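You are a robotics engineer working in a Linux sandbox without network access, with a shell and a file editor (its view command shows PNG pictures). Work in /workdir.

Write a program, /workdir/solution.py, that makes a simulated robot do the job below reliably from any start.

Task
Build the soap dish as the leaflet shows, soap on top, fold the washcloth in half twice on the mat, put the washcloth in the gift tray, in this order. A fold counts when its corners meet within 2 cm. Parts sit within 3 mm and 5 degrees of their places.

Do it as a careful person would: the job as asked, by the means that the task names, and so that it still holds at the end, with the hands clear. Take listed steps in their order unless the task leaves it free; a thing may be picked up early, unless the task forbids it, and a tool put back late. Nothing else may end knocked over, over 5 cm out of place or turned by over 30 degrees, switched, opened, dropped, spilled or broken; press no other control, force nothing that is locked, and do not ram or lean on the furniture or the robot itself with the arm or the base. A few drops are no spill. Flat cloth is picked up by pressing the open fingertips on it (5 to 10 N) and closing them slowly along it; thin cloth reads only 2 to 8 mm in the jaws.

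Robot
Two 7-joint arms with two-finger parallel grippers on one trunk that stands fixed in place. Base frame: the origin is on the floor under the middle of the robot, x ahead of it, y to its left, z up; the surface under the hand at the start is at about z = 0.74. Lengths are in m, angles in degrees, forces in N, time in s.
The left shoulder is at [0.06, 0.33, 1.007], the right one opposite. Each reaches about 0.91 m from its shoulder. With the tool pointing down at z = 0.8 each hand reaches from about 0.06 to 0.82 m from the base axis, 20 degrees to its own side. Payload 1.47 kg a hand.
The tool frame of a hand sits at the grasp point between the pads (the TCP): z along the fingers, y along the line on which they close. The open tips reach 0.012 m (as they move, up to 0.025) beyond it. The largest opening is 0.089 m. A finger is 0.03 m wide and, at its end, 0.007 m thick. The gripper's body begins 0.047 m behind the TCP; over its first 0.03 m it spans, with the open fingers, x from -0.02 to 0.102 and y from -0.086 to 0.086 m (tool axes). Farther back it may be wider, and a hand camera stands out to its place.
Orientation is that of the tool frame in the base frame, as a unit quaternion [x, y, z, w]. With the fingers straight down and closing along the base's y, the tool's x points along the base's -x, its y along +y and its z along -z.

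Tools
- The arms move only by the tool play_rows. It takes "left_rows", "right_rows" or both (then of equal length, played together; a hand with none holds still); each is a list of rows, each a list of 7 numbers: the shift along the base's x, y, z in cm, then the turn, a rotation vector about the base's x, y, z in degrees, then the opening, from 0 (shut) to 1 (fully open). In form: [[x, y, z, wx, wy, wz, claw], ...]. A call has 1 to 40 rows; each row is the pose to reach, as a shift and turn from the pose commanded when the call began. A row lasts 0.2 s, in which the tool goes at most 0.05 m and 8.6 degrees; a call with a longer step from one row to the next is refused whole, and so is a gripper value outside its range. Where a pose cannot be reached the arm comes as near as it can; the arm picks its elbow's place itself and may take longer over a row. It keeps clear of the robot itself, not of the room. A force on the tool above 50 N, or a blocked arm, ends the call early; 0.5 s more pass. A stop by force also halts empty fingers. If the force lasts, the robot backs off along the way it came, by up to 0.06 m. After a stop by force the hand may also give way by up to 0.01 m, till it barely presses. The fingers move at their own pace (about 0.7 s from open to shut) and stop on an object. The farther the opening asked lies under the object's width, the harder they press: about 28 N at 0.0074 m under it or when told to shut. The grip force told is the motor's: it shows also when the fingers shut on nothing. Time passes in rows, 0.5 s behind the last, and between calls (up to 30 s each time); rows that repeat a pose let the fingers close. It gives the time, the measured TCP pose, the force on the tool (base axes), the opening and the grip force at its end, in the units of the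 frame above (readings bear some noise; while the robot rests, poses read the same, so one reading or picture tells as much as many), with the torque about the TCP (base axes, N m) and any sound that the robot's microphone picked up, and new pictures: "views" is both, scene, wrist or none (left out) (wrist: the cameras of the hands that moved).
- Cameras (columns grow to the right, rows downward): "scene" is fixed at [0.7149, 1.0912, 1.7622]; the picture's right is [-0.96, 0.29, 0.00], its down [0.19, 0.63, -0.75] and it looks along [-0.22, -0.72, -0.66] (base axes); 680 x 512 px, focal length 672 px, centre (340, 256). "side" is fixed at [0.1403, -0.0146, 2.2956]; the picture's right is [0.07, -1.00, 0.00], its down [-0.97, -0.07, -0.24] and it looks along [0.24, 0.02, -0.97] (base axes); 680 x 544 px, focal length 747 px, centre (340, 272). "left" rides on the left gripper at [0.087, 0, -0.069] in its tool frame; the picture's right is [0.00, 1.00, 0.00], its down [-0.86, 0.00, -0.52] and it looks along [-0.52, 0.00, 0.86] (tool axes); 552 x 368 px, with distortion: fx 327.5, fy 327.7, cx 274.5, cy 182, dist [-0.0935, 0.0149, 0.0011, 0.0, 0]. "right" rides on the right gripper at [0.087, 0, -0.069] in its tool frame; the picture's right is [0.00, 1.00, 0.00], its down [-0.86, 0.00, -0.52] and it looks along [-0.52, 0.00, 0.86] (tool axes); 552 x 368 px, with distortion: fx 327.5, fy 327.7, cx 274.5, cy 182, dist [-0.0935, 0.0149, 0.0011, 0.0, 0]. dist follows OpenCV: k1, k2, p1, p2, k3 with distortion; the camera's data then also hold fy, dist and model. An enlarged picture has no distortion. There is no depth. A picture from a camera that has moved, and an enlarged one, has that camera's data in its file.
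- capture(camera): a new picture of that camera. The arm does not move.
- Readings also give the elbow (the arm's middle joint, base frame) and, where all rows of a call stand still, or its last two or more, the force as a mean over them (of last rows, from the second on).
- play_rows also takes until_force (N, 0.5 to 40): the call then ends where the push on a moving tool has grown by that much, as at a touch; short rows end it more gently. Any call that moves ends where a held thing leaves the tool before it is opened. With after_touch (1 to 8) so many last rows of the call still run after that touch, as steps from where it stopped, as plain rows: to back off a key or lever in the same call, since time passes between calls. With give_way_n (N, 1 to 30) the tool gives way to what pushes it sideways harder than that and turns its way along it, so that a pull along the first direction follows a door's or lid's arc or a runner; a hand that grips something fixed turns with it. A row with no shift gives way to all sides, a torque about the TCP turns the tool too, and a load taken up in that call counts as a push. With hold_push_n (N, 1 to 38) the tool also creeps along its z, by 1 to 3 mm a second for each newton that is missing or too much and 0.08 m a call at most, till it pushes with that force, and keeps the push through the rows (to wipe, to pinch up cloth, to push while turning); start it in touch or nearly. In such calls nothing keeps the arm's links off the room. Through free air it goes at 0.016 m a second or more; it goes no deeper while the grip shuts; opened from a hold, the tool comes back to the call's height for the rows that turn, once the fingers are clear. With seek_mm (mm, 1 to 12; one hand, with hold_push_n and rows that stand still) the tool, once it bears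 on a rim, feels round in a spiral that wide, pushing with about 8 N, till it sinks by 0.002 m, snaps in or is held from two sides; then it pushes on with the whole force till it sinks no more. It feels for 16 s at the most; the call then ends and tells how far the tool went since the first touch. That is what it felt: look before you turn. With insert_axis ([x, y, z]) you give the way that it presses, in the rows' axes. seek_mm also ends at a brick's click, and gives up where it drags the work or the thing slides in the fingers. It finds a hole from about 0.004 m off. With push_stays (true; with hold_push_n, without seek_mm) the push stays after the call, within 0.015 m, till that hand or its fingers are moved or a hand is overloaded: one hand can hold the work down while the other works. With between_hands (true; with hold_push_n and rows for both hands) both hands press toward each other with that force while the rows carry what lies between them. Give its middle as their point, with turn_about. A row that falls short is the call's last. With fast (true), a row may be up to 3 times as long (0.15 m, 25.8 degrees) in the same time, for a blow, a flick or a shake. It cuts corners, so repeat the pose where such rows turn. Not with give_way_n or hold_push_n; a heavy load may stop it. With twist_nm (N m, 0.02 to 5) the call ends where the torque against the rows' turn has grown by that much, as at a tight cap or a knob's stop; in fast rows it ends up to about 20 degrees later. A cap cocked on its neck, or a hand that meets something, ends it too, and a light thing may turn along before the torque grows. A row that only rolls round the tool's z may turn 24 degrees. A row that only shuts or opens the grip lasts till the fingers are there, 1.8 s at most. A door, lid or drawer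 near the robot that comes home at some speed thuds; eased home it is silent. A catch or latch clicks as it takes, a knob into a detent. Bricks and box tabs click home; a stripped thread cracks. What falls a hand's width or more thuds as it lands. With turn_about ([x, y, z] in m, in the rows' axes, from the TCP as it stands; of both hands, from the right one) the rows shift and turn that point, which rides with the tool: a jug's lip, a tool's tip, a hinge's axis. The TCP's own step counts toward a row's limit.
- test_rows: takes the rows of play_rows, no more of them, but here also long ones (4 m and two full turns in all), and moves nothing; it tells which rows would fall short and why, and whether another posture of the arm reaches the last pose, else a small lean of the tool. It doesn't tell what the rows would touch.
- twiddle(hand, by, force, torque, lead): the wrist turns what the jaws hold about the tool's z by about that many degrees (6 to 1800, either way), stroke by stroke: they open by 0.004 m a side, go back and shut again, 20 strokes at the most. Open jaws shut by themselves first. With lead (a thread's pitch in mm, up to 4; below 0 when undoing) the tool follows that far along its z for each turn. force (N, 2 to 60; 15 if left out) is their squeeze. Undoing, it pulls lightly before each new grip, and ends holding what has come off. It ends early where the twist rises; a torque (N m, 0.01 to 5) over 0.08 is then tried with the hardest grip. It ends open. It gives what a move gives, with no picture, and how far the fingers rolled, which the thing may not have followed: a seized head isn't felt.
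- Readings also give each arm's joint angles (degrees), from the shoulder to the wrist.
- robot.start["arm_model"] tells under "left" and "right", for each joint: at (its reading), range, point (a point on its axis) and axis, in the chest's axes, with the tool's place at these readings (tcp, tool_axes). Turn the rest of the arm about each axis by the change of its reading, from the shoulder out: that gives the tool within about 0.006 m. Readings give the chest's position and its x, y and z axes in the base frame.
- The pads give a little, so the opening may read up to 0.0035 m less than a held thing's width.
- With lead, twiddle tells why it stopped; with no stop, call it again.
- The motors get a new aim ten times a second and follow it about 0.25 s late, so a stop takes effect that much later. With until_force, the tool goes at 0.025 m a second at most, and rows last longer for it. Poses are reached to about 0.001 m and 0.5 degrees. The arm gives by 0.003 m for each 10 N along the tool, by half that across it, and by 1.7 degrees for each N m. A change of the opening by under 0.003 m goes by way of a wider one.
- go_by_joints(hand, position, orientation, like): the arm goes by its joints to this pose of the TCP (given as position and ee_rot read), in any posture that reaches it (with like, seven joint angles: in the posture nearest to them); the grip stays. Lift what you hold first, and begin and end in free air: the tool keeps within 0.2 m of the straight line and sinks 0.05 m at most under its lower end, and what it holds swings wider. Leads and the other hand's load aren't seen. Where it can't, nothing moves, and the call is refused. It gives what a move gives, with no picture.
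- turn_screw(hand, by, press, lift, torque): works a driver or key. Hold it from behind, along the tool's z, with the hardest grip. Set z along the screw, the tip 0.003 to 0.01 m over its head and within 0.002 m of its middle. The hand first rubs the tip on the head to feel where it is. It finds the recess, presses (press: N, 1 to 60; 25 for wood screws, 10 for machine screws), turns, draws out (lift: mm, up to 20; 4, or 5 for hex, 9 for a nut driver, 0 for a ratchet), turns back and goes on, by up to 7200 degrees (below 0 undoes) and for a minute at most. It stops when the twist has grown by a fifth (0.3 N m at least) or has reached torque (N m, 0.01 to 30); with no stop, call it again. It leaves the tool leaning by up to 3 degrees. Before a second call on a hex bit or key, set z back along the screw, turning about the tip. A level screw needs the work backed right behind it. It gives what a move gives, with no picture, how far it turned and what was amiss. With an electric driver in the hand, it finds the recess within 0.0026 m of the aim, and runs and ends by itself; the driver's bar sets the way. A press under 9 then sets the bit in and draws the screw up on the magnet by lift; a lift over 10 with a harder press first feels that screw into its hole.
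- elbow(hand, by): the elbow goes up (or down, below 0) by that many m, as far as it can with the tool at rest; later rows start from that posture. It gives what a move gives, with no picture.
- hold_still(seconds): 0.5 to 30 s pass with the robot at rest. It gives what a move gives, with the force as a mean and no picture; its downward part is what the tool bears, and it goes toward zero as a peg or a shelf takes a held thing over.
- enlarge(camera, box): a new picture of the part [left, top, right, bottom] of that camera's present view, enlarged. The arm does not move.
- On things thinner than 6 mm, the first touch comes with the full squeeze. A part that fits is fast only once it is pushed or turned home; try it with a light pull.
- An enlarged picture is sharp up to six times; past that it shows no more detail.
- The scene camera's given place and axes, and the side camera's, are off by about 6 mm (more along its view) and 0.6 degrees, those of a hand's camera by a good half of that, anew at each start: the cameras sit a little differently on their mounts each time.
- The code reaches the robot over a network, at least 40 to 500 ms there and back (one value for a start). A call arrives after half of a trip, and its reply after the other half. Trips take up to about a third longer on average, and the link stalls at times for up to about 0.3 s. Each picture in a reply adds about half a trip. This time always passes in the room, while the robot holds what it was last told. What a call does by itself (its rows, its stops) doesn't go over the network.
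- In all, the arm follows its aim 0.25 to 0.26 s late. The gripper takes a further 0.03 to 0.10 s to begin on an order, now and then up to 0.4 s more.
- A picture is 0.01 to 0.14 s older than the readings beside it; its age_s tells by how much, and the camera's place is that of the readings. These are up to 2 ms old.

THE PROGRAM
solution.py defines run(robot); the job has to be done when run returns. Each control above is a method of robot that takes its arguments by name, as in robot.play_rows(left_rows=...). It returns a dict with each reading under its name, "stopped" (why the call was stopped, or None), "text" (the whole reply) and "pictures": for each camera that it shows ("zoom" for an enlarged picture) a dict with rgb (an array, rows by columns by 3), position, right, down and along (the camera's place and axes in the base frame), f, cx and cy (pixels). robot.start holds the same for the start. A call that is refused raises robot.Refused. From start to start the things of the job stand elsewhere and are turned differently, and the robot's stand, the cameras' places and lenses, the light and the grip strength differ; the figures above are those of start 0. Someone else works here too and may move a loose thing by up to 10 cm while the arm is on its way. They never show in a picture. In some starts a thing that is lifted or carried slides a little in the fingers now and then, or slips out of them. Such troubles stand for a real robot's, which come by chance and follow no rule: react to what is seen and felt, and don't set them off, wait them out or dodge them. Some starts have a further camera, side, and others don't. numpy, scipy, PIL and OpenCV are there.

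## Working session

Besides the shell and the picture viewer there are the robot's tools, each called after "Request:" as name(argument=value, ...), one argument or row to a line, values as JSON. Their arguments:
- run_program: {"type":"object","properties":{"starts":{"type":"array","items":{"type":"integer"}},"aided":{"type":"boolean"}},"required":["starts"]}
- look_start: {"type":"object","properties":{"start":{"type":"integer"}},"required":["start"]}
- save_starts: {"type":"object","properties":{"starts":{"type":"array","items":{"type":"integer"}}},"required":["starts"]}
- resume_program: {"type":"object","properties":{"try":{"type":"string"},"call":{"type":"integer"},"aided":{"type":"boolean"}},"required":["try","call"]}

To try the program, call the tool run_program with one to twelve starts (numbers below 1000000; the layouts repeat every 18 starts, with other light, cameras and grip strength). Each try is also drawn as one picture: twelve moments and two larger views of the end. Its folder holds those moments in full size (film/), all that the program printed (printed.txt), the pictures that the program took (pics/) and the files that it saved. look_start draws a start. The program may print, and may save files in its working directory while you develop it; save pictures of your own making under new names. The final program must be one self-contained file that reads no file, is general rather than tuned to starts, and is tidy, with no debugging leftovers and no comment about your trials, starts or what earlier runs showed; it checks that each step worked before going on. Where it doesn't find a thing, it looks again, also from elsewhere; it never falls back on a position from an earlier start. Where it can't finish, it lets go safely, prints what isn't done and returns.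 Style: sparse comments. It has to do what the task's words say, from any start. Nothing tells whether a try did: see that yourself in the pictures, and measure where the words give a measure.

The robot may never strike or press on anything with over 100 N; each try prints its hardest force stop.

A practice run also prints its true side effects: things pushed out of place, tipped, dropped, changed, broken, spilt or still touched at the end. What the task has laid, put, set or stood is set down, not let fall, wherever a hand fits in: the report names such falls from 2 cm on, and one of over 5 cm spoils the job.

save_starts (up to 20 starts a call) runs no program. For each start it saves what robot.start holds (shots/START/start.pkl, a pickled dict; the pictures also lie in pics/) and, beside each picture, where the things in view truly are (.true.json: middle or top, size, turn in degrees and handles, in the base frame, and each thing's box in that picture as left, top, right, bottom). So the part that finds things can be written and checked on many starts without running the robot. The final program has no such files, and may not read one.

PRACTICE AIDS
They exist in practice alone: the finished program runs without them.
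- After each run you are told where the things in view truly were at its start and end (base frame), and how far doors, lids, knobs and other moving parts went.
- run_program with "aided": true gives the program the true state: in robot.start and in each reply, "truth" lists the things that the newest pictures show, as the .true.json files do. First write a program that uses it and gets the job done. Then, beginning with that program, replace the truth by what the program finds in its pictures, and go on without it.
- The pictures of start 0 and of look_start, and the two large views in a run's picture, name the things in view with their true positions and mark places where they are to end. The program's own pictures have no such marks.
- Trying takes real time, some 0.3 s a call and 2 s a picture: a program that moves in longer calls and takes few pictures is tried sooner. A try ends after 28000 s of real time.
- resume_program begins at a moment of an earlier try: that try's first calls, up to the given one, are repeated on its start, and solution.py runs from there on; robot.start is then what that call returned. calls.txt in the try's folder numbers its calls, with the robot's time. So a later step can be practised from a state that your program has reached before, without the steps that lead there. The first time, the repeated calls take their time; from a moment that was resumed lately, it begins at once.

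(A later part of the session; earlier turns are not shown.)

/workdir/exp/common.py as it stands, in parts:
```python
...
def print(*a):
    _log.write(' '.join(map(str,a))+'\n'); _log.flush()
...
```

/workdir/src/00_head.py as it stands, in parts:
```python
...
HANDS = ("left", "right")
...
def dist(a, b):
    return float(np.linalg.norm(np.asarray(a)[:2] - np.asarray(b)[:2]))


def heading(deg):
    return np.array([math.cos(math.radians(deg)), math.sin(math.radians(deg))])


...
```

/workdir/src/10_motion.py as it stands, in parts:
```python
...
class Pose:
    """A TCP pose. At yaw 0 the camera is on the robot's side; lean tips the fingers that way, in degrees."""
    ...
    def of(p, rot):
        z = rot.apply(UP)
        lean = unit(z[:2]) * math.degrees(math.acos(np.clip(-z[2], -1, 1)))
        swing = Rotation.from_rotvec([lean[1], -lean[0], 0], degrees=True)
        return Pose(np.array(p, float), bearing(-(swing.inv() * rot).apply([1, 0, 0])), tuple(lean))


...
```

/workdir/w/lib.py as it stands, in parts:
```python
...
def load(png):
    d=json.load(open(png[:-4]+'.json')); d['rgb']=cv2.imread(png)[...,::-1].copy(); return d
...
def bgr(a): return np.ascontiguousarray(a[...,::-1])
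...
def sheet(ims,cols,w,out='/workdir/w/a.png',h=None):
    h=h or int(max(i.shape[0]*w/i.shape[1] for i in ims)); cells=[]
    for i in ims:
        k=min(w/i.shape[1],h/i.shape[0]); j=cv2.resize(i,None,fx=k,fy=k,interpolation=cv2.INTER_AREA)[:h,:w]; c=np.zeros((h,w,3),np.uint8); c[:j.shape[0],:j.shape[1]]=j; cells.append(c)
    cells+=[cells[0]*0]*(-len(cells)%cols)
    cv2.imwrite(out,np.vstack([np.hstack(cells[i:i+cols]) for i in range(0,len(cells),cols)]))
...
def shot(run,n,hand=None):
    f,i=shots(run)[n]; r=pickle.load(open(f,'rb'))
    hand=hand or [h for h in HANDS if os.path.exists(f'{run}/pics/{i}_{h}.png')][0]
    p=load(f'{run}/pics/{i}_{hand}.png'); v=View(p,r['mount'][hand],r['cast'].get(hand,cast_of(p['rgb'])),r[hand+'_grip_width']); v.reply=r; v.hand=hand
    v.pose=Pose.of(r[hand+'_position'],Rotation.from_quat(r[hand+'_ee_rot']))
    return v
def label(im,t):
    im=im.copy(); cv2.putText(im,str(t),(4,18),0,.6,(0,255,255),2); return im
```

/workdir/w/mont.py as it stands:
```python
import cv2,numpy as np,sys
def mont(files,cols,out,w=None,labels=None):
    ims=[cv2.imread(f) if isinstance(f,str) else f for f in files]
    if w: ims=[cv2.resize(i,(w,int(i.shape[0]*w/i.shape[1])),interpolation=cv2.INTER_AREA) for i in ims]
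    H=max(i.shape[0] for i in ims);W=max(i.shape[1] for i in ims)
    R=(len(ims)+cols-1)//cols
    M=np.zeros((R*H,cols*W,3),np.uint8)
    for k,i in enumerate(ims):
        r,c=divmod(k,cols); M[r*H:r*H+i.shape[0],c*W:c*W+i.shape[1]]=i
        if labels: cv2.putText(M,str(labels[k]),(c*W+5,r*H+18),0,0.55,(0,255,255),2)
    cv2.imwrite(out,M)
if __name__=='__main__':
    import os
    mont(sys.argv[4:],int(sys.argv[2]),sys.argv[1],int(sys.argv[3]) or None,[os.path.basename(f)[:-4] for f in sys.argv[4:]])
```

```bash
cd /workdir && cat exp/common.py exp/e3.py exp/e5.py exp/e10.py exp/e12.py; for s in 2 3 5 12; do echo "== $s"; grep -E "TROUBLE|FAILED|DONE|STOP|SOUND|held|seat|short|carry" runs/028_start$s/log.txt | cut -c1-170; done
```

```text
import time, pickle, json
T0=time.time()
def truth(r,name): return [t for t in r['truth'] if t['name']==name]
def st(A,h,tag=''):
    p=A.pose(h); l=A.last
    print(f"[{time.time()-T0:5.0f}s t={l['time_s']}] {tag} {h} p={np.round(p.p,4)} yaw={p.yaw:.1f} lean={np.round(p.lean,1)} w={A.opening(h)} F={l[h+'_force']} q={l[h+'_joint angles']} stop={l['stopped']}")
def best_yaw(h,p,yaw,period=180):
    c=[yaw+k*period for k in range(360//period)]
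    return min(c,key=lambda y:abs(wrist_turn(h,Pose(p,y))-180))
def cl(r,tag=''):
    t=truth(r,'washcloth')
    if not t: print(tag,'cloth not in view'); return
    t=t[0]; c=np.array(t['own_corners'])
    print(tag,'cloth',t['own_corners'],'open',t['lies_open'],'top',t['top_z'],'d01 d23 d02 d13 d03 d12',[round(float(np.linalg.norm(c[i]-c[j])),3) for i,j in((0,1),(2,3),(0,2),(1,3),(0,3),(1,2))])
    return c
def zoom_at(A,cam,p,half):
    c=A.cams[cam]; d=np.asarray(p)-c['position']; z=d@c['along']
    u=c['cx']+c['f']*(d@c['right'])/z; v=c['cy']+c['f']*(d@c['down'])/z; h=c['f']*half/z
    H,W=c['shape']
    return A.robot.enlarge(camera=cam,box=[int(max(0,u-h*1.25)),int(max(0,v-h)),int(min(W,u+h*1.25)),int(min(H,v+h))])
def fixed_cams(A,start):
    d=pickle.load(open(f'/workdir/shots/{start%18}/start.pkl','rb'))
    A.cams={k:dict(v,shape=v['rgb'].shape[:2]) for k,v in d['pictures'].items()}
def look(A,h,target,height=0.45,turn=180,zoom=None):
    P=replace(viewing_pose(h,at(target,0.743),height,turn),width=MAX_OPEN)
    now=A.aim[h]
    r=A.move(h,*([now.level(0.87)] if now.p[2]<0.86 else []),P,P,step=0.07,turn=20,fast=True,views='wrist')
    return r,View(r['pictures'][h],width=MAX_OPEN)
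def park(A,h):
    now=A.aim[h]
    A.move(h,*([now.level(0.87)] if now.p[2]<0.86 else []),Pose(np.array([.36,SIDE[h]*.5,1.0]),180+SIDE[h]*30),step=0.07,turn=20,fast=True)
def inward(view,c,r=0.025):
    pl=Plan(view,c,0.06,0.744); a,b,l=tones(cv2.blur(pl.rgb,(3,3)),[210,200,188])
    m=(a<-0.12)&pl.seen&(np.linalg.norm(pl.points[...,:2]-c[:2],axis=-1)<r)
    if m.sum()<20: return None
    return unit(pl.points[m][:,:2].mean(0)-c[:2])
def pinch(A,spots,width=0.04,force=7,z=0.742,n=4):
    P={h:within_reach(h,Pose(at(c,z+0.025+0.006),yaw,width=width),toward=heading(yaw)) for h,(c,yaw) in spots.items()}
    A.move_all({h:[A.aim[h].level(max(0.85,A.aim[h].p[2])),p.level(0.85),p.level(0.85)] for h,p in P.items()},step=0.07,turn=20,fast=True)
    A.move_all({h:[p.raised(0.02),p] for h,p in P.items()},step=0.025)
    for h in P:
        A.move(h,P[h].raised(-0.012),step=0.004,until_force=5); st(A,h,'touch')
    A.move_all({h:[replace(A.aim[h],width=width*(1-(i+1)/n)) for i in range(n)] for h in P},hold_push_n=force)
    for h in P: st(A,h,'pinched')
_log=open('log.txt','a')
def print(*a):
    _log.write(' '.join(map(str,a))+'\n'); _log.flush()
def spread(c):
    return f"xy {max(dist(a,b) for a in c for b in c)*1000:.0f} 3d {max(np.linalg.norm(a-b) for a in c for b in c)*1000:.0f} rel {np.round((c-c.mean(0))*1000).astype(int).tolist()}"
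def variant():
    L=open('/workdir/w/queue.txt').read().strip().split('\n'); open('/workdir/w/queue.txt','w').write('\n'.join(L[1:]))
    res('==',L[0]); return eval(L[0])
def res(*a):
    import os
    open('/workdir/w/results.txt','a').write(os.path.basename(os.getcwd())[:3]+' '+' '.join(map(str,a))+'\n')
def from_tips(I,O,yaw):
    """pose with pad edges at I and O; yaw gives the camera side"""
    w=np.linalg.norm(O-I); y=unit(O-I); x=at(-heading(yaw),0); x=unit(x-y*(x@y)); z=np.cross(x,y)
    if z[2]>0: y=-y; z=-z
    return replace(Pose.of((I+O)/2-z*tip_length(w),Rotation.from_matrix(np.array([x,y,z]).T)),width=w)
def intool(A,h,c):
    P=A.pose(h); return np.round((c-P.p)@P.axes*1000).astype(int).tolist()
def jaws(A,h): return A.robot.enlarge(camera=h,box=[186,190,366,340])
def edge_path(base,out,d,yaw,roll,r1,gap=0.007,zi=0.7475):
    I=at(base-out*d,zi); zo=0.7425
    def P(r,a=None):
        a=math.degrees(math.atan2(zo-zi,max(r,0.022))) if a is None else a
        return from_tips(I,I+at(out*r*math.cos(math.radians(a)),r*math.sin(math.radians(a))),yaw)
    a1=math.degrees(math.atan2(zo-zi,0.022))
    push=[P(r) for r in np.linspace(d+gap,r1,4)]
    rest=[P(r1+(0.0005-r1)*t,a1+(roll-a1)*t) for t in (.33,.66,1)] if roll is not None else [P(r1/2),P(0.0005)]
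    return push,rest
def edge_path2(base,out,d,pre,yaw,roll,r1,gap=0.007,zi=0.7475,zo=0.7425):
    def P(shift,r,a=None):
        I=at(base-out*(d+shift),zi)
        a=math.degrees(math.atan2(zo-zi,max(r,0.022))) if a is None else a
        return from_tips(I,I+at(out*r*math.cos(math.radians(a)),r*math.sin(math.radians(a))),yaw)
    a1=math.degrees(math.atan2(zo-zi,0.022)); r0=d+pre+gap
    push=[P(s,r0) for s in np.linspace(0,pre,4 if pre else 1)]+[P(pre,r) for r in np.linspace(r0,r1,4)[1:]]
    return push,[P(pre,r1+(0.0005-r1)*t,a1+(roll-a1)*t) for t in (.25,.5,.75,1)]
def cloth_pts(v,centre,z=0.755):
    pl=Plan(v,centre,0.16,z); a,b,l=tones(cv2.blur(pl.rgb,(3,3)),[210,200,188])
    m=cv2.morphologyEx(((a<-0.12)&pl.seen).astype(np.uint8),cv2.MORPH_OPEN,np.ones((3,3)))>0
    return pl.points[m][:,:2]
def abcd(c,e):
    """along e and across, in layer order"""
    q=c[[0,3,2,1]][:,:2]-c[0,:2]
    return f"ABCD along {np.round(q@e*1000).astype(int).tolist()} across {np.round(q@perp(e)*1000).astype(int).tolist()} xy {max(dist(a,b) for a in c for b in c)*1000:.0f}"
def run(robot):
    A=Arms(robot); s=robot.start
    A.cams={k:dict(v,shape=v['rgb'].shape[:2]) for k,v in s['pictures'].items()}
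    park(A,'right')
    r,v=look(A,'left',truth(s,'washcloth')[0]['centre']); c=cl(r); st(A,'left')
    d=inward(v,c[2]); print(d)
    p=c[2][:2]+d*0.015
    pinch(A,{'left':(p,best_yaw('left',p,bearing(d)))})
    y=A.aim['left'].yaw
    r=A.move('left',A.aim['left'].raised(0.05),Pose(np.array([.47,.25,.84]),y),Pose(np.array([.47,-0.03,.80]),y+40),Pose(np.array([.47,-0.05,.775]),y+40),step=0.025)
    A.grip({'left':0.04}); st(A,'left')
    r,v=look(A,'left',[.55,.1]); c=cl(r)
    sp={}
    for h,k in(('right',2),('left',3)):
        d=inward(v,c[k]); print(d); p=c[k][:2]+d*0.015; sp[h]=(p,best_yaw(h,p,bearing(d)))
    park(A,'left')
    pinch(A,sp)
    def both(x,z,half,yc=-0.04): return {h:within_reach(h,Pose(np.array([x,yc+SIDE[h]*half,z]),180-SIDE[h]*45)) for h in HANDS}
    def path(*w): return {h:[q[h] for q in w] for h in HANDS}
    up={h:A.aim[h].raised(0.1) for h in HANDS}
    r=A.move_all(path(up,both(.55,1.09,.11)),step=0.03,views='scene'); cl(r); st(A,'left'); st(A,'right')
    for half in (.12,.125,.13,.135):
        r=A.move_all(path(both(.55,1.09,half)));r=A.call('hold_still',seconds=0.5); print(half,A.force('left'),A.force('right'),A.opening('left'),A.opening('right'))
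        if A.force('right')[1]-A.force('left')[1]>3: break
    r=A.move_all(path(both(.68,1.07,half-.003)),step=0.025,views='both'); cl(r)
    r=A.move_all(path(both(.66,1.0,half-.003),both(.5,0.83,half-.003),both(.42,0.775,half-.003)),step=0.025,views='both'); cl(r)
    A.grip({h:0.04 for h in HANDS})
    A.move_all({h:[A.aim[h].raised(0.1)] for h in HANDS})
    park(A,'right')
    r,v=look(A,'left',[.55,-.04]); c=cl(r)
def sweep(A,ends,d,drop,run=0.08,extra=0.01,zend=0.775,lean=0):
    """ends: hand -> final xy; d: direction of travel; drop: hanging length"""
    z0=0.742+0.022+drop
    prof=[(-(drop-0.03)-run-extra,z0+0.012),(-(drop-0.03)-extra,z0-0.03),(-extra,zend+0.005),(0,zend)]
    W={h:[Pose(at(e+d*s,z),A.aim[h].yaw,tuple(-d*lean*(k>=2))) for k,(s,z) in enumerate(prof)] for h,e in ends.items()}
    r=A.move_all({h:[A.aim[h].level(z0+0.012),w[0],w[0],w[0]] for h,w in W.items()},step=0.02,views='both'); cl(r,'hang')
    r=A.move_all({h:w[1:] for h,w in W.items()},step=0.015,views='wrist'); cl(r,'laid')
    A.grip({h:0.03 for h in ends})
    r=A.move_all({h:[A.aim[h].raised(0.06)] for h in ends},views='wrist'); return cl(r,'rel')
def run(robot):
    A=Arms(robot); s=robot.start
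    c=cl(s)
    pl=np.array([0.551,0.075]); pr=np.array([0.542,-0.162])
    pinch(A,{'left':(pl,270),'right':(pr,90)})
    c=sweep(A,{'left':np.array([0.60,0.08]),'right':np.array([0.60,-0.16])},np.array([1.,0]),0.14)
    park(A,'right')
    r,v=look(A,'left',[.53,-.04],0.35); c=cl(r)
    p=c[:,:2].mean(0)+np.array([0.065,0])
    pinch(A,{'left':(p,180)},width=0.05)
    c=sweep(A,{'left':np.array([p[0],-0.12])},np.array([0,-1.]),0.14)
    r,v=look(A,'left',[.53,-.04],0.3); c=cl(r)
def run(robot):
    V=variant()
    A=Arms(robot); s=robot.start
    c=cl(s); X=np.array([1.,0]); Y=np.array([0,1.])
    k=c[[1,2],:2].mean(0); goal=c[[0,3],:2].mean(0); out=-Y; h='left'
    d=V.get('d',0.023); inset=V.get('inset',0.012)
    push,rest=edge_path2(k+X*inset,out,d,V.get('pre',0),180,V.get('roll',20),V.get('r1',0.012))
    park(A,'right')
    P=push[0]
    A.move(h,A.aim[h].level(max(0.83,A.aim[h].p[2])),P.level(0.83),P.level(0.83),step=0.07,turn=20,fast=True); A.move(h,P.raised(0.012),P.raised(0.012),step=0.025)
    A.move(h,A.aim[h].raised(-0.02),step=0.004,until_force=5); st(A,h,'touch')
    off=A.aim[h].p-P.p
    r=A.move(h,*[q.shifted(off) for q in push[1:]+rest],turn=8,hold_push_n=6,views='wrist')
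    c=cl(r); res('w',A.opening(h),intool(A,'left',c[[1,2]]))
    L=dist(k,goal); dirn=unit(goal-k); uend=L-V.get('short',0.012); zend=V.get('zend',0.012); lend=V.get('lean',35)
    def way(u,hh,lean,w=0):
        tip=at(k+X*inset+dirn*u,0.754+hh); P=Pose(tip,180,tuple(dirn*lean),w)
        return P.shifted(-0.025*P.axes[:,2])
    us=np.linspace(0.03,uend,14)
    prof=[(u,min(V.get('arc',0.8)*math.sqrt(u*(L-u)),V.get('slope',0.9)*max(0,uend-V.get('drag',0)-u)+zend),np.interp(u,[0.03,0.08,0.2],[0,10,-lend])) for u in us]
    r=A.move(h,*[way(*p) for p in prof[:9]],step=0.025,views='wrist'); cl(r,'mid'); st(A,h)
    r=A.move(h,*[way(*p) for p in prof[9:]],step=0.02,views='wrist'); res('end',spread(cl(r))); st(A,h)
    r=A.move(h,way(uend,zend+0.002,-lend,0.012),way(uend+0.01,zend+0.003,-lend,0.016),way(uend+0.035,zend+0.01,-lend,0.016),way(uend+0.04,0.07,-lend/2,0.016),step=0.012); st(A,h)
    r,v=look(A,'left',[.53,.04],0.22); res('look',spread(cl(r)))
def run(robot):
    V=variant()
    A=Arms(robot); s=robot.start
    c=cl(s); X=np.array([1.,0]); Y=np.array([0,1.]); h='right'
    res('before',abcd(c,Y))
    park(A,'left')
    k=c[:,:2].mean(0); out=heading(135); d=V.get('d',0.04)
    T=np.array([0.611,-0.426]); eb=V.get('eb',120); e=heading(eb)
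    if V.get('straddle'):
        yaw=135; W0=V.get('w',0.06); g=k-out*V['straddle']; d=V['straddle']
        P=Pose(at(g,0.7425+tip_length(W0)),yaw,width=W0); push=[P]; rest=[replace(P,width=W0*(1-t)) for t in np.linspace(0,1,7)[1:]]
    else:
        yaw=225
        push,rest=edge_path2(k,out,d,0,yaw,V.get('roll',30),V.get('r1',0.028),gap=0.016,zi=0.753)
    P=push[0]
    A.move(h,A.aim[h].level(max(0.83,A.aim[h].p[2])),P.level(0.83),P.level(0.83),step=0.07,turn=20,fast=True); A.move(h,P.raised(0.025),P.raised(0.025),step=0.025)
    A.move(h,A.aim[h].raised(-0.035),step=0.004,until_force=5); st(A,h,'touch')
    off=A.aim[h].p-P.p; print(off)
    r=A.move(h,*[q.shifted(off) for q in push[1:]+rest],turn=8,hold_push_n=V.get('f',6),views='wrist')
    c=cl(r); res('w',A.opening(h),intool(A,h,c[[0,3,2,1]]))
    def way(xy,z,yaw,lean,w=0):
        P=Pose(at(xy,z),yaw,tuple(lean),w); return P.shifted(-0.025*P.axes[:,2])
    g=k-out*d; y2=yaw+eb-135; drop=0.21-d; z0=0.746+drop
    r=A.move(h,way(g-out*0.01,0.80,yaw,(0,0)),way(g-out*0.05,0.88,yaw,(0,0)),way(g-out*0.08,z0+0.04,yaw,(0,0)),step=0.025,views='both'); res('hang',spread(cl(r)))
    end=T+e*(0.106-d); lean=-e*V.get('lean',30)
    prof=[(-(drop-0.03)-0.09,z0+0.04,0),(-(drop-0.03)-0.01,z0-0.035,.5),(-0.02,0.78,1),(0,0.766,1)]
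    W=[way(end+e*u,z,y2,lean*t) for u,z,t in prof]
    r=A.move(h,W[0],W[0],step=0.03,views='wrist'); cl(r)
    r=A.move(h,*W[1:],step=0.015,views='wrist'); res('laid',spread(cl(r)))
    a=A.aim[h]
    if V.get('straddle'): r=A.move(h,replace(a,width=0.05),a.raised(0.07,width=0.05),step=0.012)
    else: r=A.move(h,a.raised(0.007,width=0.025),a.shifted(at(e*0.025,0.022),width=0.025),a.shifted(at(e*0.04,0.07),width=0.025),step=0.012); st(A,h)
    r,v=look(A,h,T,0.25); res('look',abcd(cl(r),heading(eb-45)))
== 2
#27 t77 held [-11 -2 -3] [-0.16 0.22 0.04 -0.01] 0.71
#32 t86 seat 5 0 [0.5 -0.2 6.8] [0.2 0.3 -0.2]
#34 t88 held [-10 0 0] [-0.01 -0.32 -0.31 -0.45] 0.67
#40 t98 seat 5 1 [1.8 0.1 -0.5] [2.3 0.6 6.7]
#48 t117 held [1 0 0] [-0.44 0.2 0.11 -0.19] 0.89
#54 t125 seat 4 0 [0.5 -0 -0.2] [-1.2 0.5 3.3]
#62 t144 held [-11 -2 -3] [0.08 -0.07 0.01 -0.1] 0.69
#70 t155 seat 3 0 [-0.1 -0.3 6.6] [-0.1 -0.3 1.1]
#72 t158 held [-10 -2 0] [0.17 0.35 0.04 1.63] 0.64
#80 t170 seat 3 1 [-0.3 0.3 6.1] [-0.2 -0.6 -0.1]
#83 t191 TROUBLE a slat does not sit in its pocket
#105 t242 held [-12 -2 -3] [-0.18 0.53 0.15 -0.21] 0.81
#111 t251 seat 3 0 [0.3 0.6 12.1] [-0.4 0.2 1.2]
#113 t254 held [-8 0 0] [0.41 -0.3 -0.19 -0.6] 0.75
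#119 t262 seat 3 1 [1.4 -0.5 12.4] [-1 -0.8 2.3]
#122 t282 held [-5 0 -3] [-0.2 0.54 -0.27 -1.11] 0.76
#128 t290 seat 3 2 [1.3 0.4 14.9] [-2 0.9 4.1]
#131 t310 held [-2 0 0] [-0.31 -0.35 -0.04 0.12] 0.64
#137 t318 seat 3 3 [-1.3 0 6.3] [0.4 -0.3 -0.4]
#138 t336 TROUBLE a slat does not go into its pocket
#155 t375 TROUBLE a part is not where it was
#171 t414 TROUBLE a part is not where it was
#187 t453 TROUBLE a part is not where it was
#203 t492 TROUBLE a part is not where it was
#219 t531 STOP stopped in row 9 (right hand): the force on the tool passed its limit at 50 N (the readings are from after the stop); the commanded pose is now the measure
#219 t531 short [right] stopped in row 9 (right hand): the force on the tool passed its limit at 50 N (the readings are from after the stop); the commanded pose is now th
#220 t533 STOP stopped in row 3 (right hand): the arm was blocked; the commanded pose is now the measured one
#220 t533 short [right] stopped in row 3 (right hand): the arm was blocked; the commanded pose is now the measured one [[P<399.7,-636.9,852.8 y169.9 l0.0,0.3> P<397.0,-64
#221 t534 STOP stopped in row 2 (right hand): the arm was blocked; the commanded pose is now the measured one
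#223 t538 TROUBLE a part is not where it was
#239 t576 TROUBLE a part is not where it was
#255 t615 TROUBLE a part is not where it was
#271 t654 TROUBLE a part is not where it was
#287 t692 TROUBLE a part is not where it was
#303 t732 TROUBLE a part is not where it was
#337 t812 held [-11 -2 -3] [-0.19 0.52 0.09 0.03] 0.72
#342 t820 seat 2 0 [0.3 0.2 7.1] [0 0.8 0.4]
#344 t823 held [-10 -2 0] [0.21 -0.45 0.02 -0.18] 0.65
#350 t832 seat 2 1 [1 0.2 4.5] [2.3 1 0]
#353 t852 held [-6 -2 3] [-0.16 0.11 0.19 0.08] 0.58
#361 t864 seat 2 2 [-0.5 -0.1 2.2] [-0.4 0.1 -0.1]
#369 t879 TROUBLE the grip missed
#373 t884 FAILED the grip missed
== 3
#20 t59 held [0 0 0] [0.35 -0.19 -0.03 -0.68] 1
#26 t68 seat 5 0 [0.6 0.2 -0.3] [-1.3 -0.8 2.8]
#34 t86 held [1 -2 0] [-0.56 0.01 0.59 -0.03] 0.96
#39 t95 seat 4 0 [-0.5 0.5 -0.7] [0.2 -1.2 -0.1]
#58 t134 held [-2 0 0] [-0.33 -0.26 0.3 0.68] 0.67
#66 t146 seat 3 0 [0.1 0.5 8.1] [0.5 0.6 0.6]
#68 t149 held [-3 -2 -6] [-0.51 0.19 0 -0.45] 0.65
#74 t158 seat 3 1 [0.1 0.8 2] [1.3 0.5 0.7]
#82 t178 held [-7 2 -3] [-0.47 0.31 0.05 -0.52] 0.87
#88 t187 seat 2 0 [0.2 -0.3 4.2] [-0.1 0 1.6]
#90 t190 held [-5 2 -12] [-0.59 0.4 0.1 -0.03] 0.67
#96 t199 seat 2 1 [-0.7 0.8 6.1] [-0.6 -0.6 0.6]
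#99 t214 held [-6 0 0] [-0.4 0.53 -0.01 0.01] 0.64
#105 t223 seat 2 2 [-0 -0.3 6.8] [-0.5 -0.2 2.1]
#108 t244 held [-9 0 6] [-0.11 0.18 -0.4 -0.36] 0.66
#108 t244 TROUBLE the dish is not where it was
#138 t308 held [0 0 0] [0.52 -0.03 -0.1 -0.55] 0.99
#146 t319 seat 1 0 [-0 0.2 5.3] [-0.9 -0.1 0]
#148 t322 held [0 0 0] [0.33 -0.05 -0.22 -0.21] 0.99
#154 t331 seat 1 1 [-0.1 -0.3 -0.7] [-1.6 -0.2 3.7]
#176 t380 held [0 0 0] [0.31 0.22 -0.15 -0.46] 0.99
#182 t390 seat 0 0 [-0.6 0.1 0.1] [0.9 -1.1 2.7]
#192 t411 held [3 -4 -3] [0.17 0.23 0.21 -0.11] 0.65
#207 t439 TROUBLE a part is not where it was
#223 t481 TROUBLE a part is not where it was
#239 t523 TROUBLE a part is not where it was
#255 t565 TROUBLE a part is not where it was
#270 t603 TROUBLE a slat is nowhere to be seen
#286 t644 TROUBLE a part is not where it was
#302 t685 TROUBLE a part is not where it was
#318 t726 TROUBLE a part is not where it was
#334 t769 TROUBLE a part is not where it was
#338 t774 FAILED a part is not where it was
== 5
#36 t90 held [1 0 0] [-0.79 -0.83 0.56 -0.06] 0.82
#44 t101 seat 0 0 [0.9 -0.6 2.2] [0.2 0.1 0.4]
#52 t120 held [-4 2 -3] [0.1 -0.61 -0.17 -0.51] 0.94
#58 t128 seat 1 0 [-0.1 -0.2 7.1] [0.8 0.9 1.7]
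#60 t131 held [4 -2 -3] [-0.32 0.06 0.21 0.08] 0.88
#68 t142 seat 1 1 [0.6 -0.2 3.1] [0.5 -0.5 0]
#77 t165 held [-7 0 -9] [0.49 -0.35 -0.5 -0.34] 0.64
#83 t174 seat 2 0 [-0.6 0.2 1.5] [0 0.6 0.6]
#106 t223 held [-5 2 -6] [0.11 -0.54 -0.03 -1.43] 0.33
#114 t235 seat 3 0 [0.3 -1.2 0.7] [-0.4 0 0]
#138 t286 held [-4 -2 -6] [-0.26 -0.21 0.55 0.52] 0.72
#144 t294 seat 4 0 [0.7 0.7 8.6] [0 -0.9 0.9]
#146 t297 held [0 2 0] [-0.17 -0.55 -0.5 -0.34] 0.63
#152 t305 seat 4 1 [0.8 -1.1 1.6] [0.6 -1 10.6]
#174 t352 held [-4 -2 -3] [0.22 -0.47 -0.13 -1.44] 0.47
#182 t362 seat 5 0 [0 0.7 8.3] [-0.3 -0.2 1.1]
#184 t365 held [-2 0 6] [-0.5 -0.24 0.3 0.86] 0.76
#187 t370 seat 5 1 [0.3 -0 3.2] [-0.4 0 1]
#194 t386 TROUBLE a part is not where it was
#205 t410 TROUBLE a part is not where it was
#217 t436 TROUBLE a part is not where it was
#228 t459 TROUBLE a part is not where it was
#240 t485 TROUBLE a part is not where it was
#252 t512 TROUBLE a part is not where it was
#264 t538 TROUBLE a part is not where it was
#275 t562 TROUBLE a part is not where it was
#286 t585 TROUBLE a part is not where it was
#297 t609 TROUBLE a part is not where it was
#301 t614 FAILED a part is not where it was
== 12
#22 t58 held [-1 2 -3] [-0.23 -0.14 0.31 0.31] 0.67
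#30 t68 seat 5 0 [-0.5 0.3 5.2] [1 -0.2 0.7]
#32 t70 held [2 -4 0] [-0.12 -0.43 0.31 0.68] 0.86
#39 t78 seat 5 1 [0.1 -0.5 0.5] [0.6 0.2 4.1]
#47 t94 held [1 -2 0] [0.08 -0.36 -0.2 -0.28] 0.76
#53 t102 seat 4 0 [0.2 -0.4 0.1] [-0.5 -0.6 1.2]
#61 t116 held [1 -2 0] [0.12 -0.36 -0.1 -0.57] 0.85
#69 t125 seat 3 0 [0.5 -0.2 4.6] [-0.2 -0.6 0.6]
#71 t127 held [0 0 0] [0.13 -0.22 -0.06 -0] 0.85
#78 t134 seat 3 1 [-0.5 0.6 -0.6] [-0.6 -0.6 3.3]
#86 t151 held [2 -2 0] [-0.13 -0.23 -0.11 -0.69] 0.88
#94 t160 seat 2 0 [1.2 0.1 -0] [-0.5 -0.2 0.2]
#102 t176 held [2 -2 0] [-0.4 -0.34 0.06 -0.21] 0.79
#110 t185 seat 1 0 [0.9 -0 -0.2] [-2 1.2 3.3]
#133 t226 held [2 -2 0] [-0.03 -0.32 -0.01 -0.93] 0.78
#141 t235 seat 0 0 [-0.1 0.2 0.1] [0.4 -0.4 0.9]
#145 t243 TROUBLE a part is not where it was
#155 t260 TROUBLE a part is not where it was
#164 t274 TROUBLE a part is not where it was
#174 t291 TROUBLE a part is not where it was
#184 t308 TROUBLE a part is not where it was
#194 t325 TROUBLE a part is not where it was
#204 t342 TROUBLE a part is not where it was
#213 t356 TROUBLE a part is not where it was
#222 t371 TROUBLE a part is not where it was
#231 t386 TROUBLE a part is not where it was
#235 t389 FAILED a part is not where it was
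```

```bash
cd /workdir && cat > w/t12.py <<'EOF'
exec(open('/workdir/w/lib.py').read())
ims=[]
for run,ns in (('028_start2',(27,48,62)),('028_start3',(20,58,82)),('028_start5',(52,77,106)),('028_start12',(22,47,86))):
    for n in ns:
        v=shot('runs/'+run,n,'right')
        ims.append(label(cv2.resize(bgr(v.rgb)[130:368,150:400],None,fx=2,fy=2,interpolation=cv2.INTER_CUBIC),f'{run[4:]} {n}'))
sheet(ims,3,500)
EOF
python3 w/t12.py
```

```text
(no output)
```

View /workdir/w/a.png

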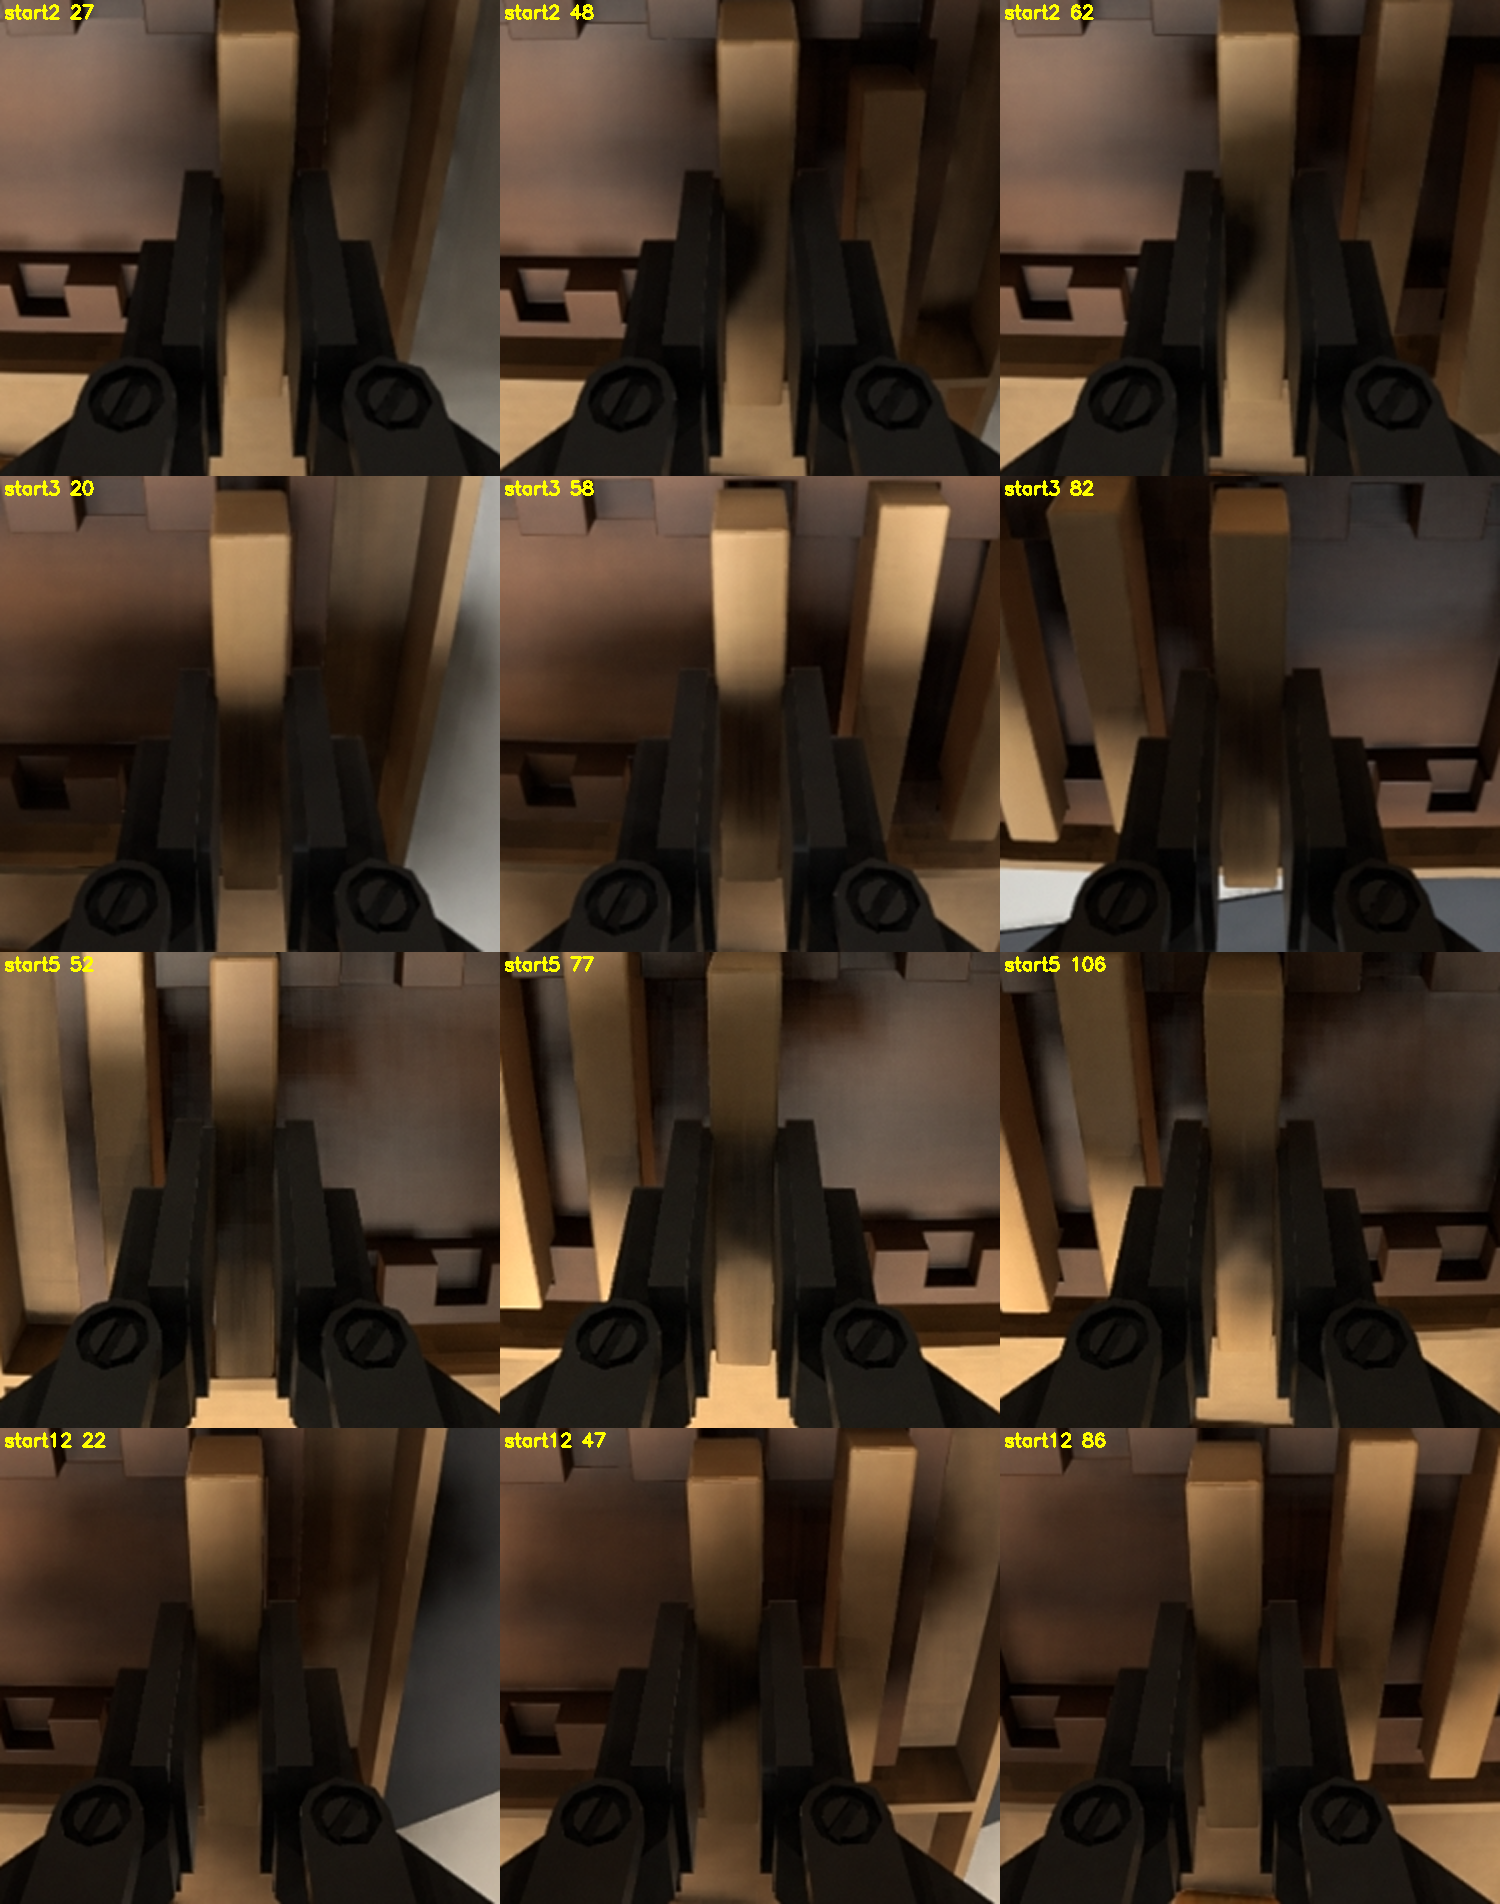

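```bash
cd /workdir && cat > w/t13.py <<'EOF'
exec(open('/workdir/w/lib.py').read())
import re
for run in sorted(glob.glob('runs/028_*')):
    print(run)
    for l in open(run+'/log.txt'):
        m=re.match(r'#(\d+) t\d+ held (.*)',l)
        if not m: continue
        n=int(m[1]); r=pickle.load(open(f'{run}/r{n:03d}.pkl','rb'))
        best=None
        for h in HANDS:
            P=Pose.of(r[h+'_position'],Rotation.from_quat(r[h+'_ee_rot']))
            for t in r['truth']:
                if 'centre' in t and dist(t['centre'],P.p)<0.03 and 0.005<P.p[2]-t['centre'][2]<0.04 and 'dish' not in t['name'].split()[-1]:
                    d=(np.array(t['centre'])-P.p)@P.axes*1000
                    if abs(d[1])<4: best=(t['name'],np.round(d,1).tolist(),t.get('size'),round(np.dot(P.lean,heading(P.yaw))))
        print('  ',n,best,m[2][:14])
EOF
python3 w/t13.py | cut -c1-130; python3 -c "
import pickle;r=pickle.load(open('/workdir/runs/028_start2/r027.pkl','rb'));print(r['truth'])"
```

```text
runs/028_start1
   21 ('slat', [0.2, -0.4, 24.7], [0.012, 0.088, 0.017], 0) [1 0 0] [-0.44
   53 ('slat', [0.2, -0.7, 24.3], [0.012, 0.088, 0.017], -1) [1 0 0] [-0.52
   63 ('slat', [-0.2, 0.5, 24.8], [0.012, 0.088, 0.017], 0) [0 0 0] [0.17 
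   80 ('slat', [3.7, 0.4, 23.5], [0.012, 0.088, 0.017], 0) [-2 0 -3] [0.0
   96 ('slat', [3.3, -0.5, 24.4], [0.012, 0.088, 0.017], 0) [-2 0 -3] [-0.
   123 ('slat', [-0.3, -0.1, 24.8], [0.012, 0.088, 0.017], -1) [0 0 0] [0.17 
   133 ('slat', [-0.1, -0.0, 23.7], [0.012, 0.088, 0.017], -1) [0 0 0] [0.32 
   166 ('slat', [0.4, -0.1, 25.7], [0.012, 0.088, 0.017], 1) [1 0 0] [-0.15
runs/028_start12
   22 ('slat', [1.3, -0.1, 24.8], [0.012, 0.088, 0.017], 0) [-1 2 -3] [-0.
   32 ('slat', [0.8, 0.1, 23.9], [0.012, 0.088, 0.017], -3) [2 -4 0] [-0.1
   47 ('slat', [-0.8, 0.4, 25.1], [0.012, 0.088, 0.017], 0) [1 -2 0] [0.08
   61 ('slat', [-0.3, 0.3, 24.7], [0.012, 0.088, 0.017], 0) [1 -2 0] [0.12
   71 ('slat', [0.5, -0.3, 24.5], [0.012, 0.088, 0.017], -1) [0 0 0] [0.13 
   86 ('slat', [-1.0, 0.1, 24.6], [0.012, 0.088, 0.017], 0) [2 -2 0] [-0.1
   102 ('slat', [-0.9, 0.3, 24.1], [0.012, 0.088, 0.017], -1) [2 -2 0] [-0.4
   133 ('slat', [-0.8, 0.3, 24.6], [0.012, 0.088, 0.017], 0) [2 -2 0] [-0.0
runs/028_start2
   27 ('slat', [1.2, 0.6, 26.1], [0.012, 0.088, 0.017], 0) [-11 -2 -3] [-
   34 ('slat', [1.2, -0.3, 25.0], [0.012, 0.088, 0.017], -3) [-10 0 0] [-0.
   48 ('slat', [0.5, -0.5, 24.2], [0.012, 0.088, 0.017], 0) [1 0 0] [-0.44
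   62 ('slat', [0.5, 0.1, 24.8], [0.012, 0.088, 0.017], 0) [-11 -2 -3] [0
   72 ('slat', [1.0, -0.4, 24.6], [0.012, 0.088, 0.017], -3) [-10 -2 0] [0.
   105 ('slat', [1.5, 0.3, 22.7], [0.012, 0.088, 0.017], 0) [-12 -2 -3] [-
   113 ('slat', [2.1, 0.0, 19.9], [0.012, 0.088, 0.017], -3) [-8 0 0] [0.41
   122 ('slat', [-0.8, -0.9, 37.3], [0.012, 0.088, 0.017], -4) [-5 0 -3] [-0.
   131 ('slat', [-4.1, 0.1, 34.2], [0.012, 0.088, 0.017], -8) [-2 0 0] [-0.3
   337 ('slat', [1.2, 0.3, 24.5], [0.012, 0.088, 0.017], 0) [-11 -2 -3] [-
   344 ('slat', [0.9, 0.1, 24.4], [0.012, 0.088, 0.017], -3) [-10 -2 0] [0.
   353 ('slat', [0.3, -0.4, 24.8], [0.012, 0.088, 0.017], -3) [-6 -2 3] [-0.
runs/028_start3
   20 ('slat', [2.0, -0.2, 24.3], [0.012, 0.088, 0.017], 0) [0 0 0] [0.35 
   34 ('slat', [1.6, -0.3, 25.8], [0.012, 0.088, 0.017], 0) [1 -2 0] [-0.5
   58 ('slat', [0.7, 0.5, 27.4], [0.012, 0.088, 0.017], 0) [-2 0 0] [-0.3
   68 ('slat', [0.4, -0.2, 27.0], [0.012, 0.088, 0.017], 1) [-3 -2 -6] [-0
   82 ('slat', [1.4, -0.3, 25.2], [0.012, 0.088, 0.017], -1) [-7 2 -3] [-0.
   90 ('slat', [1.7, -0.3, 23.7], [0.012, 0.088, 0.017], -4) [-5 2 -12] [-0
   99 ('slat', [1.8, 0.5, 21.4], [0.012, 0.088, 0.017], -16) [-6 0 0] [-0.4
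   108 ('slat', [1.8, -0.5, 21.5], [0.012, 0.088, 0.017], -16) [-9 0 6] [-0.1
   138 ('slat', [1.0, -0.1, 24.5], [0.012, 0.088, 0.017], 0) [0 0 0] [0.52 
   148 ('slat', [1.1, -0.1, 24.9], [0.012, 0.088, 0.017], -1) [0 0 0] [0.33 
   176 ('slat', [2.1, 0.1, 24.2], [0.012, 0.088, 0.017], 0) [0 0 0] [0.31 
   192 ('orange soap', [0.2, 0.3, 19.1], [0.08, 0.052, 0.026], 0) [3 -4 -3] [0.1
runs/028_start4
   21 ('slat', [-0.6, -0.1, 24.6], [0.012, 0.088, 0.017], 0) [-2 -4 -9] [0.
   38 ('slat', [1.3, -0.1, 24.4], [0.012, 0.088, 0.017], 0) [-7 2 -3] [-0.
   46 ('slat', [0.7, 0.1, 22.8], [0.012, 0.088, 0.017], -4) [-10 -4 -3] [-
   76 ('slat', [0.2, 0.2, 25.5], [0.012, 0.088, 0.017], 0) [-7 0 0] [-0.4
   86 ('slat', [0.7, 0.1, 24.8], [0.012, 0.088, 0.017], 0) [-7 2 -12] [-0
   116 ('slat', [-0.4, 0.0, 24.7], [0.012, 0.088, 0.017], 0) [-7 -2 0] [-0.
   126 ('slat', [-0.2, 0.6, 24.5], [0.012, 0.088, 0.017], 0) [-2 0 6] [-0.5
   156 ('slat', [-0.3, -0.6, 24.1], [0.012, 0.088, 0.017], 0) [-6 2 -3] [-0.
   164 ('slat', [0.1, 0.2, 23.5], [0.012, 0.088, 0.017], -4) [-5 2 -9] [-0.
   173 ('slat', [-0.1, -0.3, 21.6], [0.012, 0.088, 0.017], -14) [9 0 0] [-0.13
   204 ('slat', [0.3, -0.4, 25.1], [0.012, 0.088, 0.017], 0) [-7 2 -3] [-0.
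   212 ('slat', [-0.5, 0.1, 23.4], [0.012, 0.088, 0.017], -3) [-4 2 -12] [-0
runs/028_start5
   36 ('slat', [0.2, 0.2, 28.7], [0.012, 0.088, 0.017], -23) [1 0 0] [-0.79
   52 ('slat', [-1.1, -0.4, 28.5], [0.012, 0.088, 0.017], -16) [-4 2 -3] [0.1
   60 ('slat', [-2.2, -0.3, 28.3], [0.012, 0.088, 0.017], -19) [4 -2 -3] [-0.
   77 ('slat', [0.3, -0.2, 25.8], [0.012, 0.088, 0.017], -8) [-7 0 -9] [0.4
   106 ('slat', [1.0, -0.2, 23.7], [0.012, 0.088, 0.017], 0) [-5 2 -6] [0.1
   138 ('slat', [-0.5, 0.5, 24.7], [0.012, 0.088, 0.017], 0) [-4 -2 -6] [-0
   146 ('slat', [-0.3, 0.1, 24.1], [0.012, 0.088, 0.017], -6) [0 2 0] [-0.17
   174 ('slat', [0.2, 0.5, 25.3], [0.012, 0.088, 0.017], 0) [-4 -2 -3] [0.
   184 ('slat', [0.5, -0.1, 25.5], [0.012, 0.088, 0.017], -5) [-2 0 6] [-0.5
runs/028_start6
   21 ('slat', [-1.1, -0.2, 24.8], [0.012, 0.088, 0.017], 0) [-3 -2 -6] [-0
   27 ('slat', [-1.2, -0.3, 23.5], [0.012, 0.088, 0.017], -6) [4 2 0] [-0.18
   44 ('slat', [-0.1, 0.1, 26.1], [0.012, 0.088, 0.017], 0) [0 0 0] [-0.07
   58 ('slat', [-0.4, 0.1, 27.6], [0.012, 0.088, 0.017], 0) [2 -4 0] [-0.6
   65 ('slat', [0.2, 0.1, 26.9], [0.012, 0.088, 0.017], 0) [0 0 0] [-0.43
   79 ('slat', [-1.3, -0.4, 25.5], [0.012, 0.088, 0.017], 0) [2 -2 0] [-0.3
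   95 ('slat', [-0.1, 0.6, 23.9], [0.012, 0.088, 0.017], 0) [0 0 0] [0.77 
   127 ('slat', [-1.1, -0.5, 25.1], [0.012, 0.088, 0.017], 0) [2 -2 0] [0.08
   137 ('slat', [-1.1, 0.2, 25.0], [0.012, 0.088, 0.017], 0) [0 0 0] [-0.32
   150 ('orange soap', [-13.7, -0.2, 18.6], [0.08, 0.052, 0.026], 0) [8 -6 -12] [-0
   165 ('orange soap', [-1.4, -0.3, 18.2], [0.08, 0.052, 0.026], 0) [2 -2 -3] [-0.
   183 ('orange soap', [-0.6, -0.4, 17.4], [0.08, 0.052, 0.026], 0) [1 0 -3] [-0.3
runs/028_start7
   21 ('slat', [0.5, 0.2, 25.8], [0.012, 0.088, 0.017], 0) [0 0 0] [0.44 
   34 ('slat', [-0.5, -0.1, 24.2], [0.012, 0.088, 0.017], 0) [1 0 0] [0.01 
   51 ('slat', [0.5, 0.4, 24.9], [0.012, 0.088, 0.017], 0) [3 -4 -3] [-0.
   67 ('slat', [0.9, -0.1, 24.8], [0.012, 0.088, 0.017], 0) [-4 -2 -6] [0.
   75 ('slat', [0.0, 0.4, 22.7], [0.012, 0.088, 0.017], -6) [5 0 -3] [-0.3
   90 ('slat', [0.1, 0.0, 24.9], [0.012, 0.088, 0.017], 0) [1 -2 0] [0.04
   100 ('slat', [-0.4, 0.2, 25.3], [0.012, 0.088, 0.017], 1) [0 0 0] [-0.04
   117 ('slat', [-1.1, -0.3, 24.2], [0.012, 0.088, 0.017], 0) [-3 -2 -6] [-0
   125 ('slat', [-1.0, 0.3, 24.1], [0.012, 0.088, 0.017], -7) [0 0 0] [-0.07
   140 ('orange soap', [-0.9, 0.0, 18.4], [0.08, 0.052, 0.026], 0) [0 0 0] [-0.24
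[{'name': 'slat', 'centre': [0.511, 0.125, 0.75], 'size': [0.012, 0.088, 0.017], 'yaw': 133.0, 'tilt': 0, 'foot_top_z': [0.742, 0.759]}, {'name': 'slat', 'centre': [0.521, 0.418, 0.748], 'size': [0.012, 0.088, 0.017], 'yaw': 93.0, 'tilt': 0, 'foot_top_z': [0.74, 0.757]}, {'name': 'slat', 'centre': [0.445, 0.423, 0.748], 'size': [0.012, 0.088, 0.017], 'yaw': 177.0, 'tilt': 0, 'foot_top_z': [0.74, 0.757]}, {'name': 'slat', 'centre': [0.637, -0.438, 0.774], 'size': [0.012, 0.088, 0.017], 'yaw': 94.0, 'tilt': 0, 'foot_top_z': [0.766, 0.783]}, {'name': 'slat', 'centre': [0.41, 0.087, 0.75], 'size': [0.012, 0.088, 0.017], 'yaw': 124.0, 'tilt': 0, 'foot_top_z': [0.742, 0.759]}, {'name': 'slat', 'centre': [0.669, -0.067, 0.75], 'size': [0.012, 0.088, 0.017], 'yaw': 178.0, 'tilt': 0, 'foot_top_z': [0.742, 0.759]}, {'name': 'orange soap', 'centre': [0.467, -0.383, 0.757], 'size': [0.08, 0.052, 0.026], 'yaw': -94.0, 'tilt': 0, 'foot_top_z': [0.744, 0.77]}, {'name': 'washcloth', 'centre': [0.618, 0.338, 0.759], 'corners': [[0.505, 0.38, 0.743], [0.587, 0.24, 0.744], [0.686, 0.237, 0.743], [0.647, 0.488, 0.744]], 'top_z': 0.792, 'own_corners': [[0.63, 0.34, 0.743], [0.686, 0.237, 0.743], [0.498, 0.367, 0.743], [0.647, 0.488, 0.744]], 'lies_open': 0.37}, {'name': 'mat', 'top': [0.562, -0.04, 0.742], 'size': [0.35, 0.35], 'yaw': 90.0}, {'name': 'gift tray inside', 'top': [0.467, -0.383, 0.744], 'size': [0.2, 0.196], 'yaw': 94.0}, {'name': 'soap dish', 'centre': [0.632, -0.372, 0.752], 'size': [0.16, 0.1, 0.016], 'yaw': -86.0, 'tilt': 0, 'foot_top_z': [0.744, 0.76]}, {'name': 'gift tray', 'centre': [0.531, -0.379, 0.752], 'size': [0.21, 0.334, 0.024], 'yaw': -86.0, 'tilt': 0, 'foot_top_z': [0.74, 0.764]}]
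```

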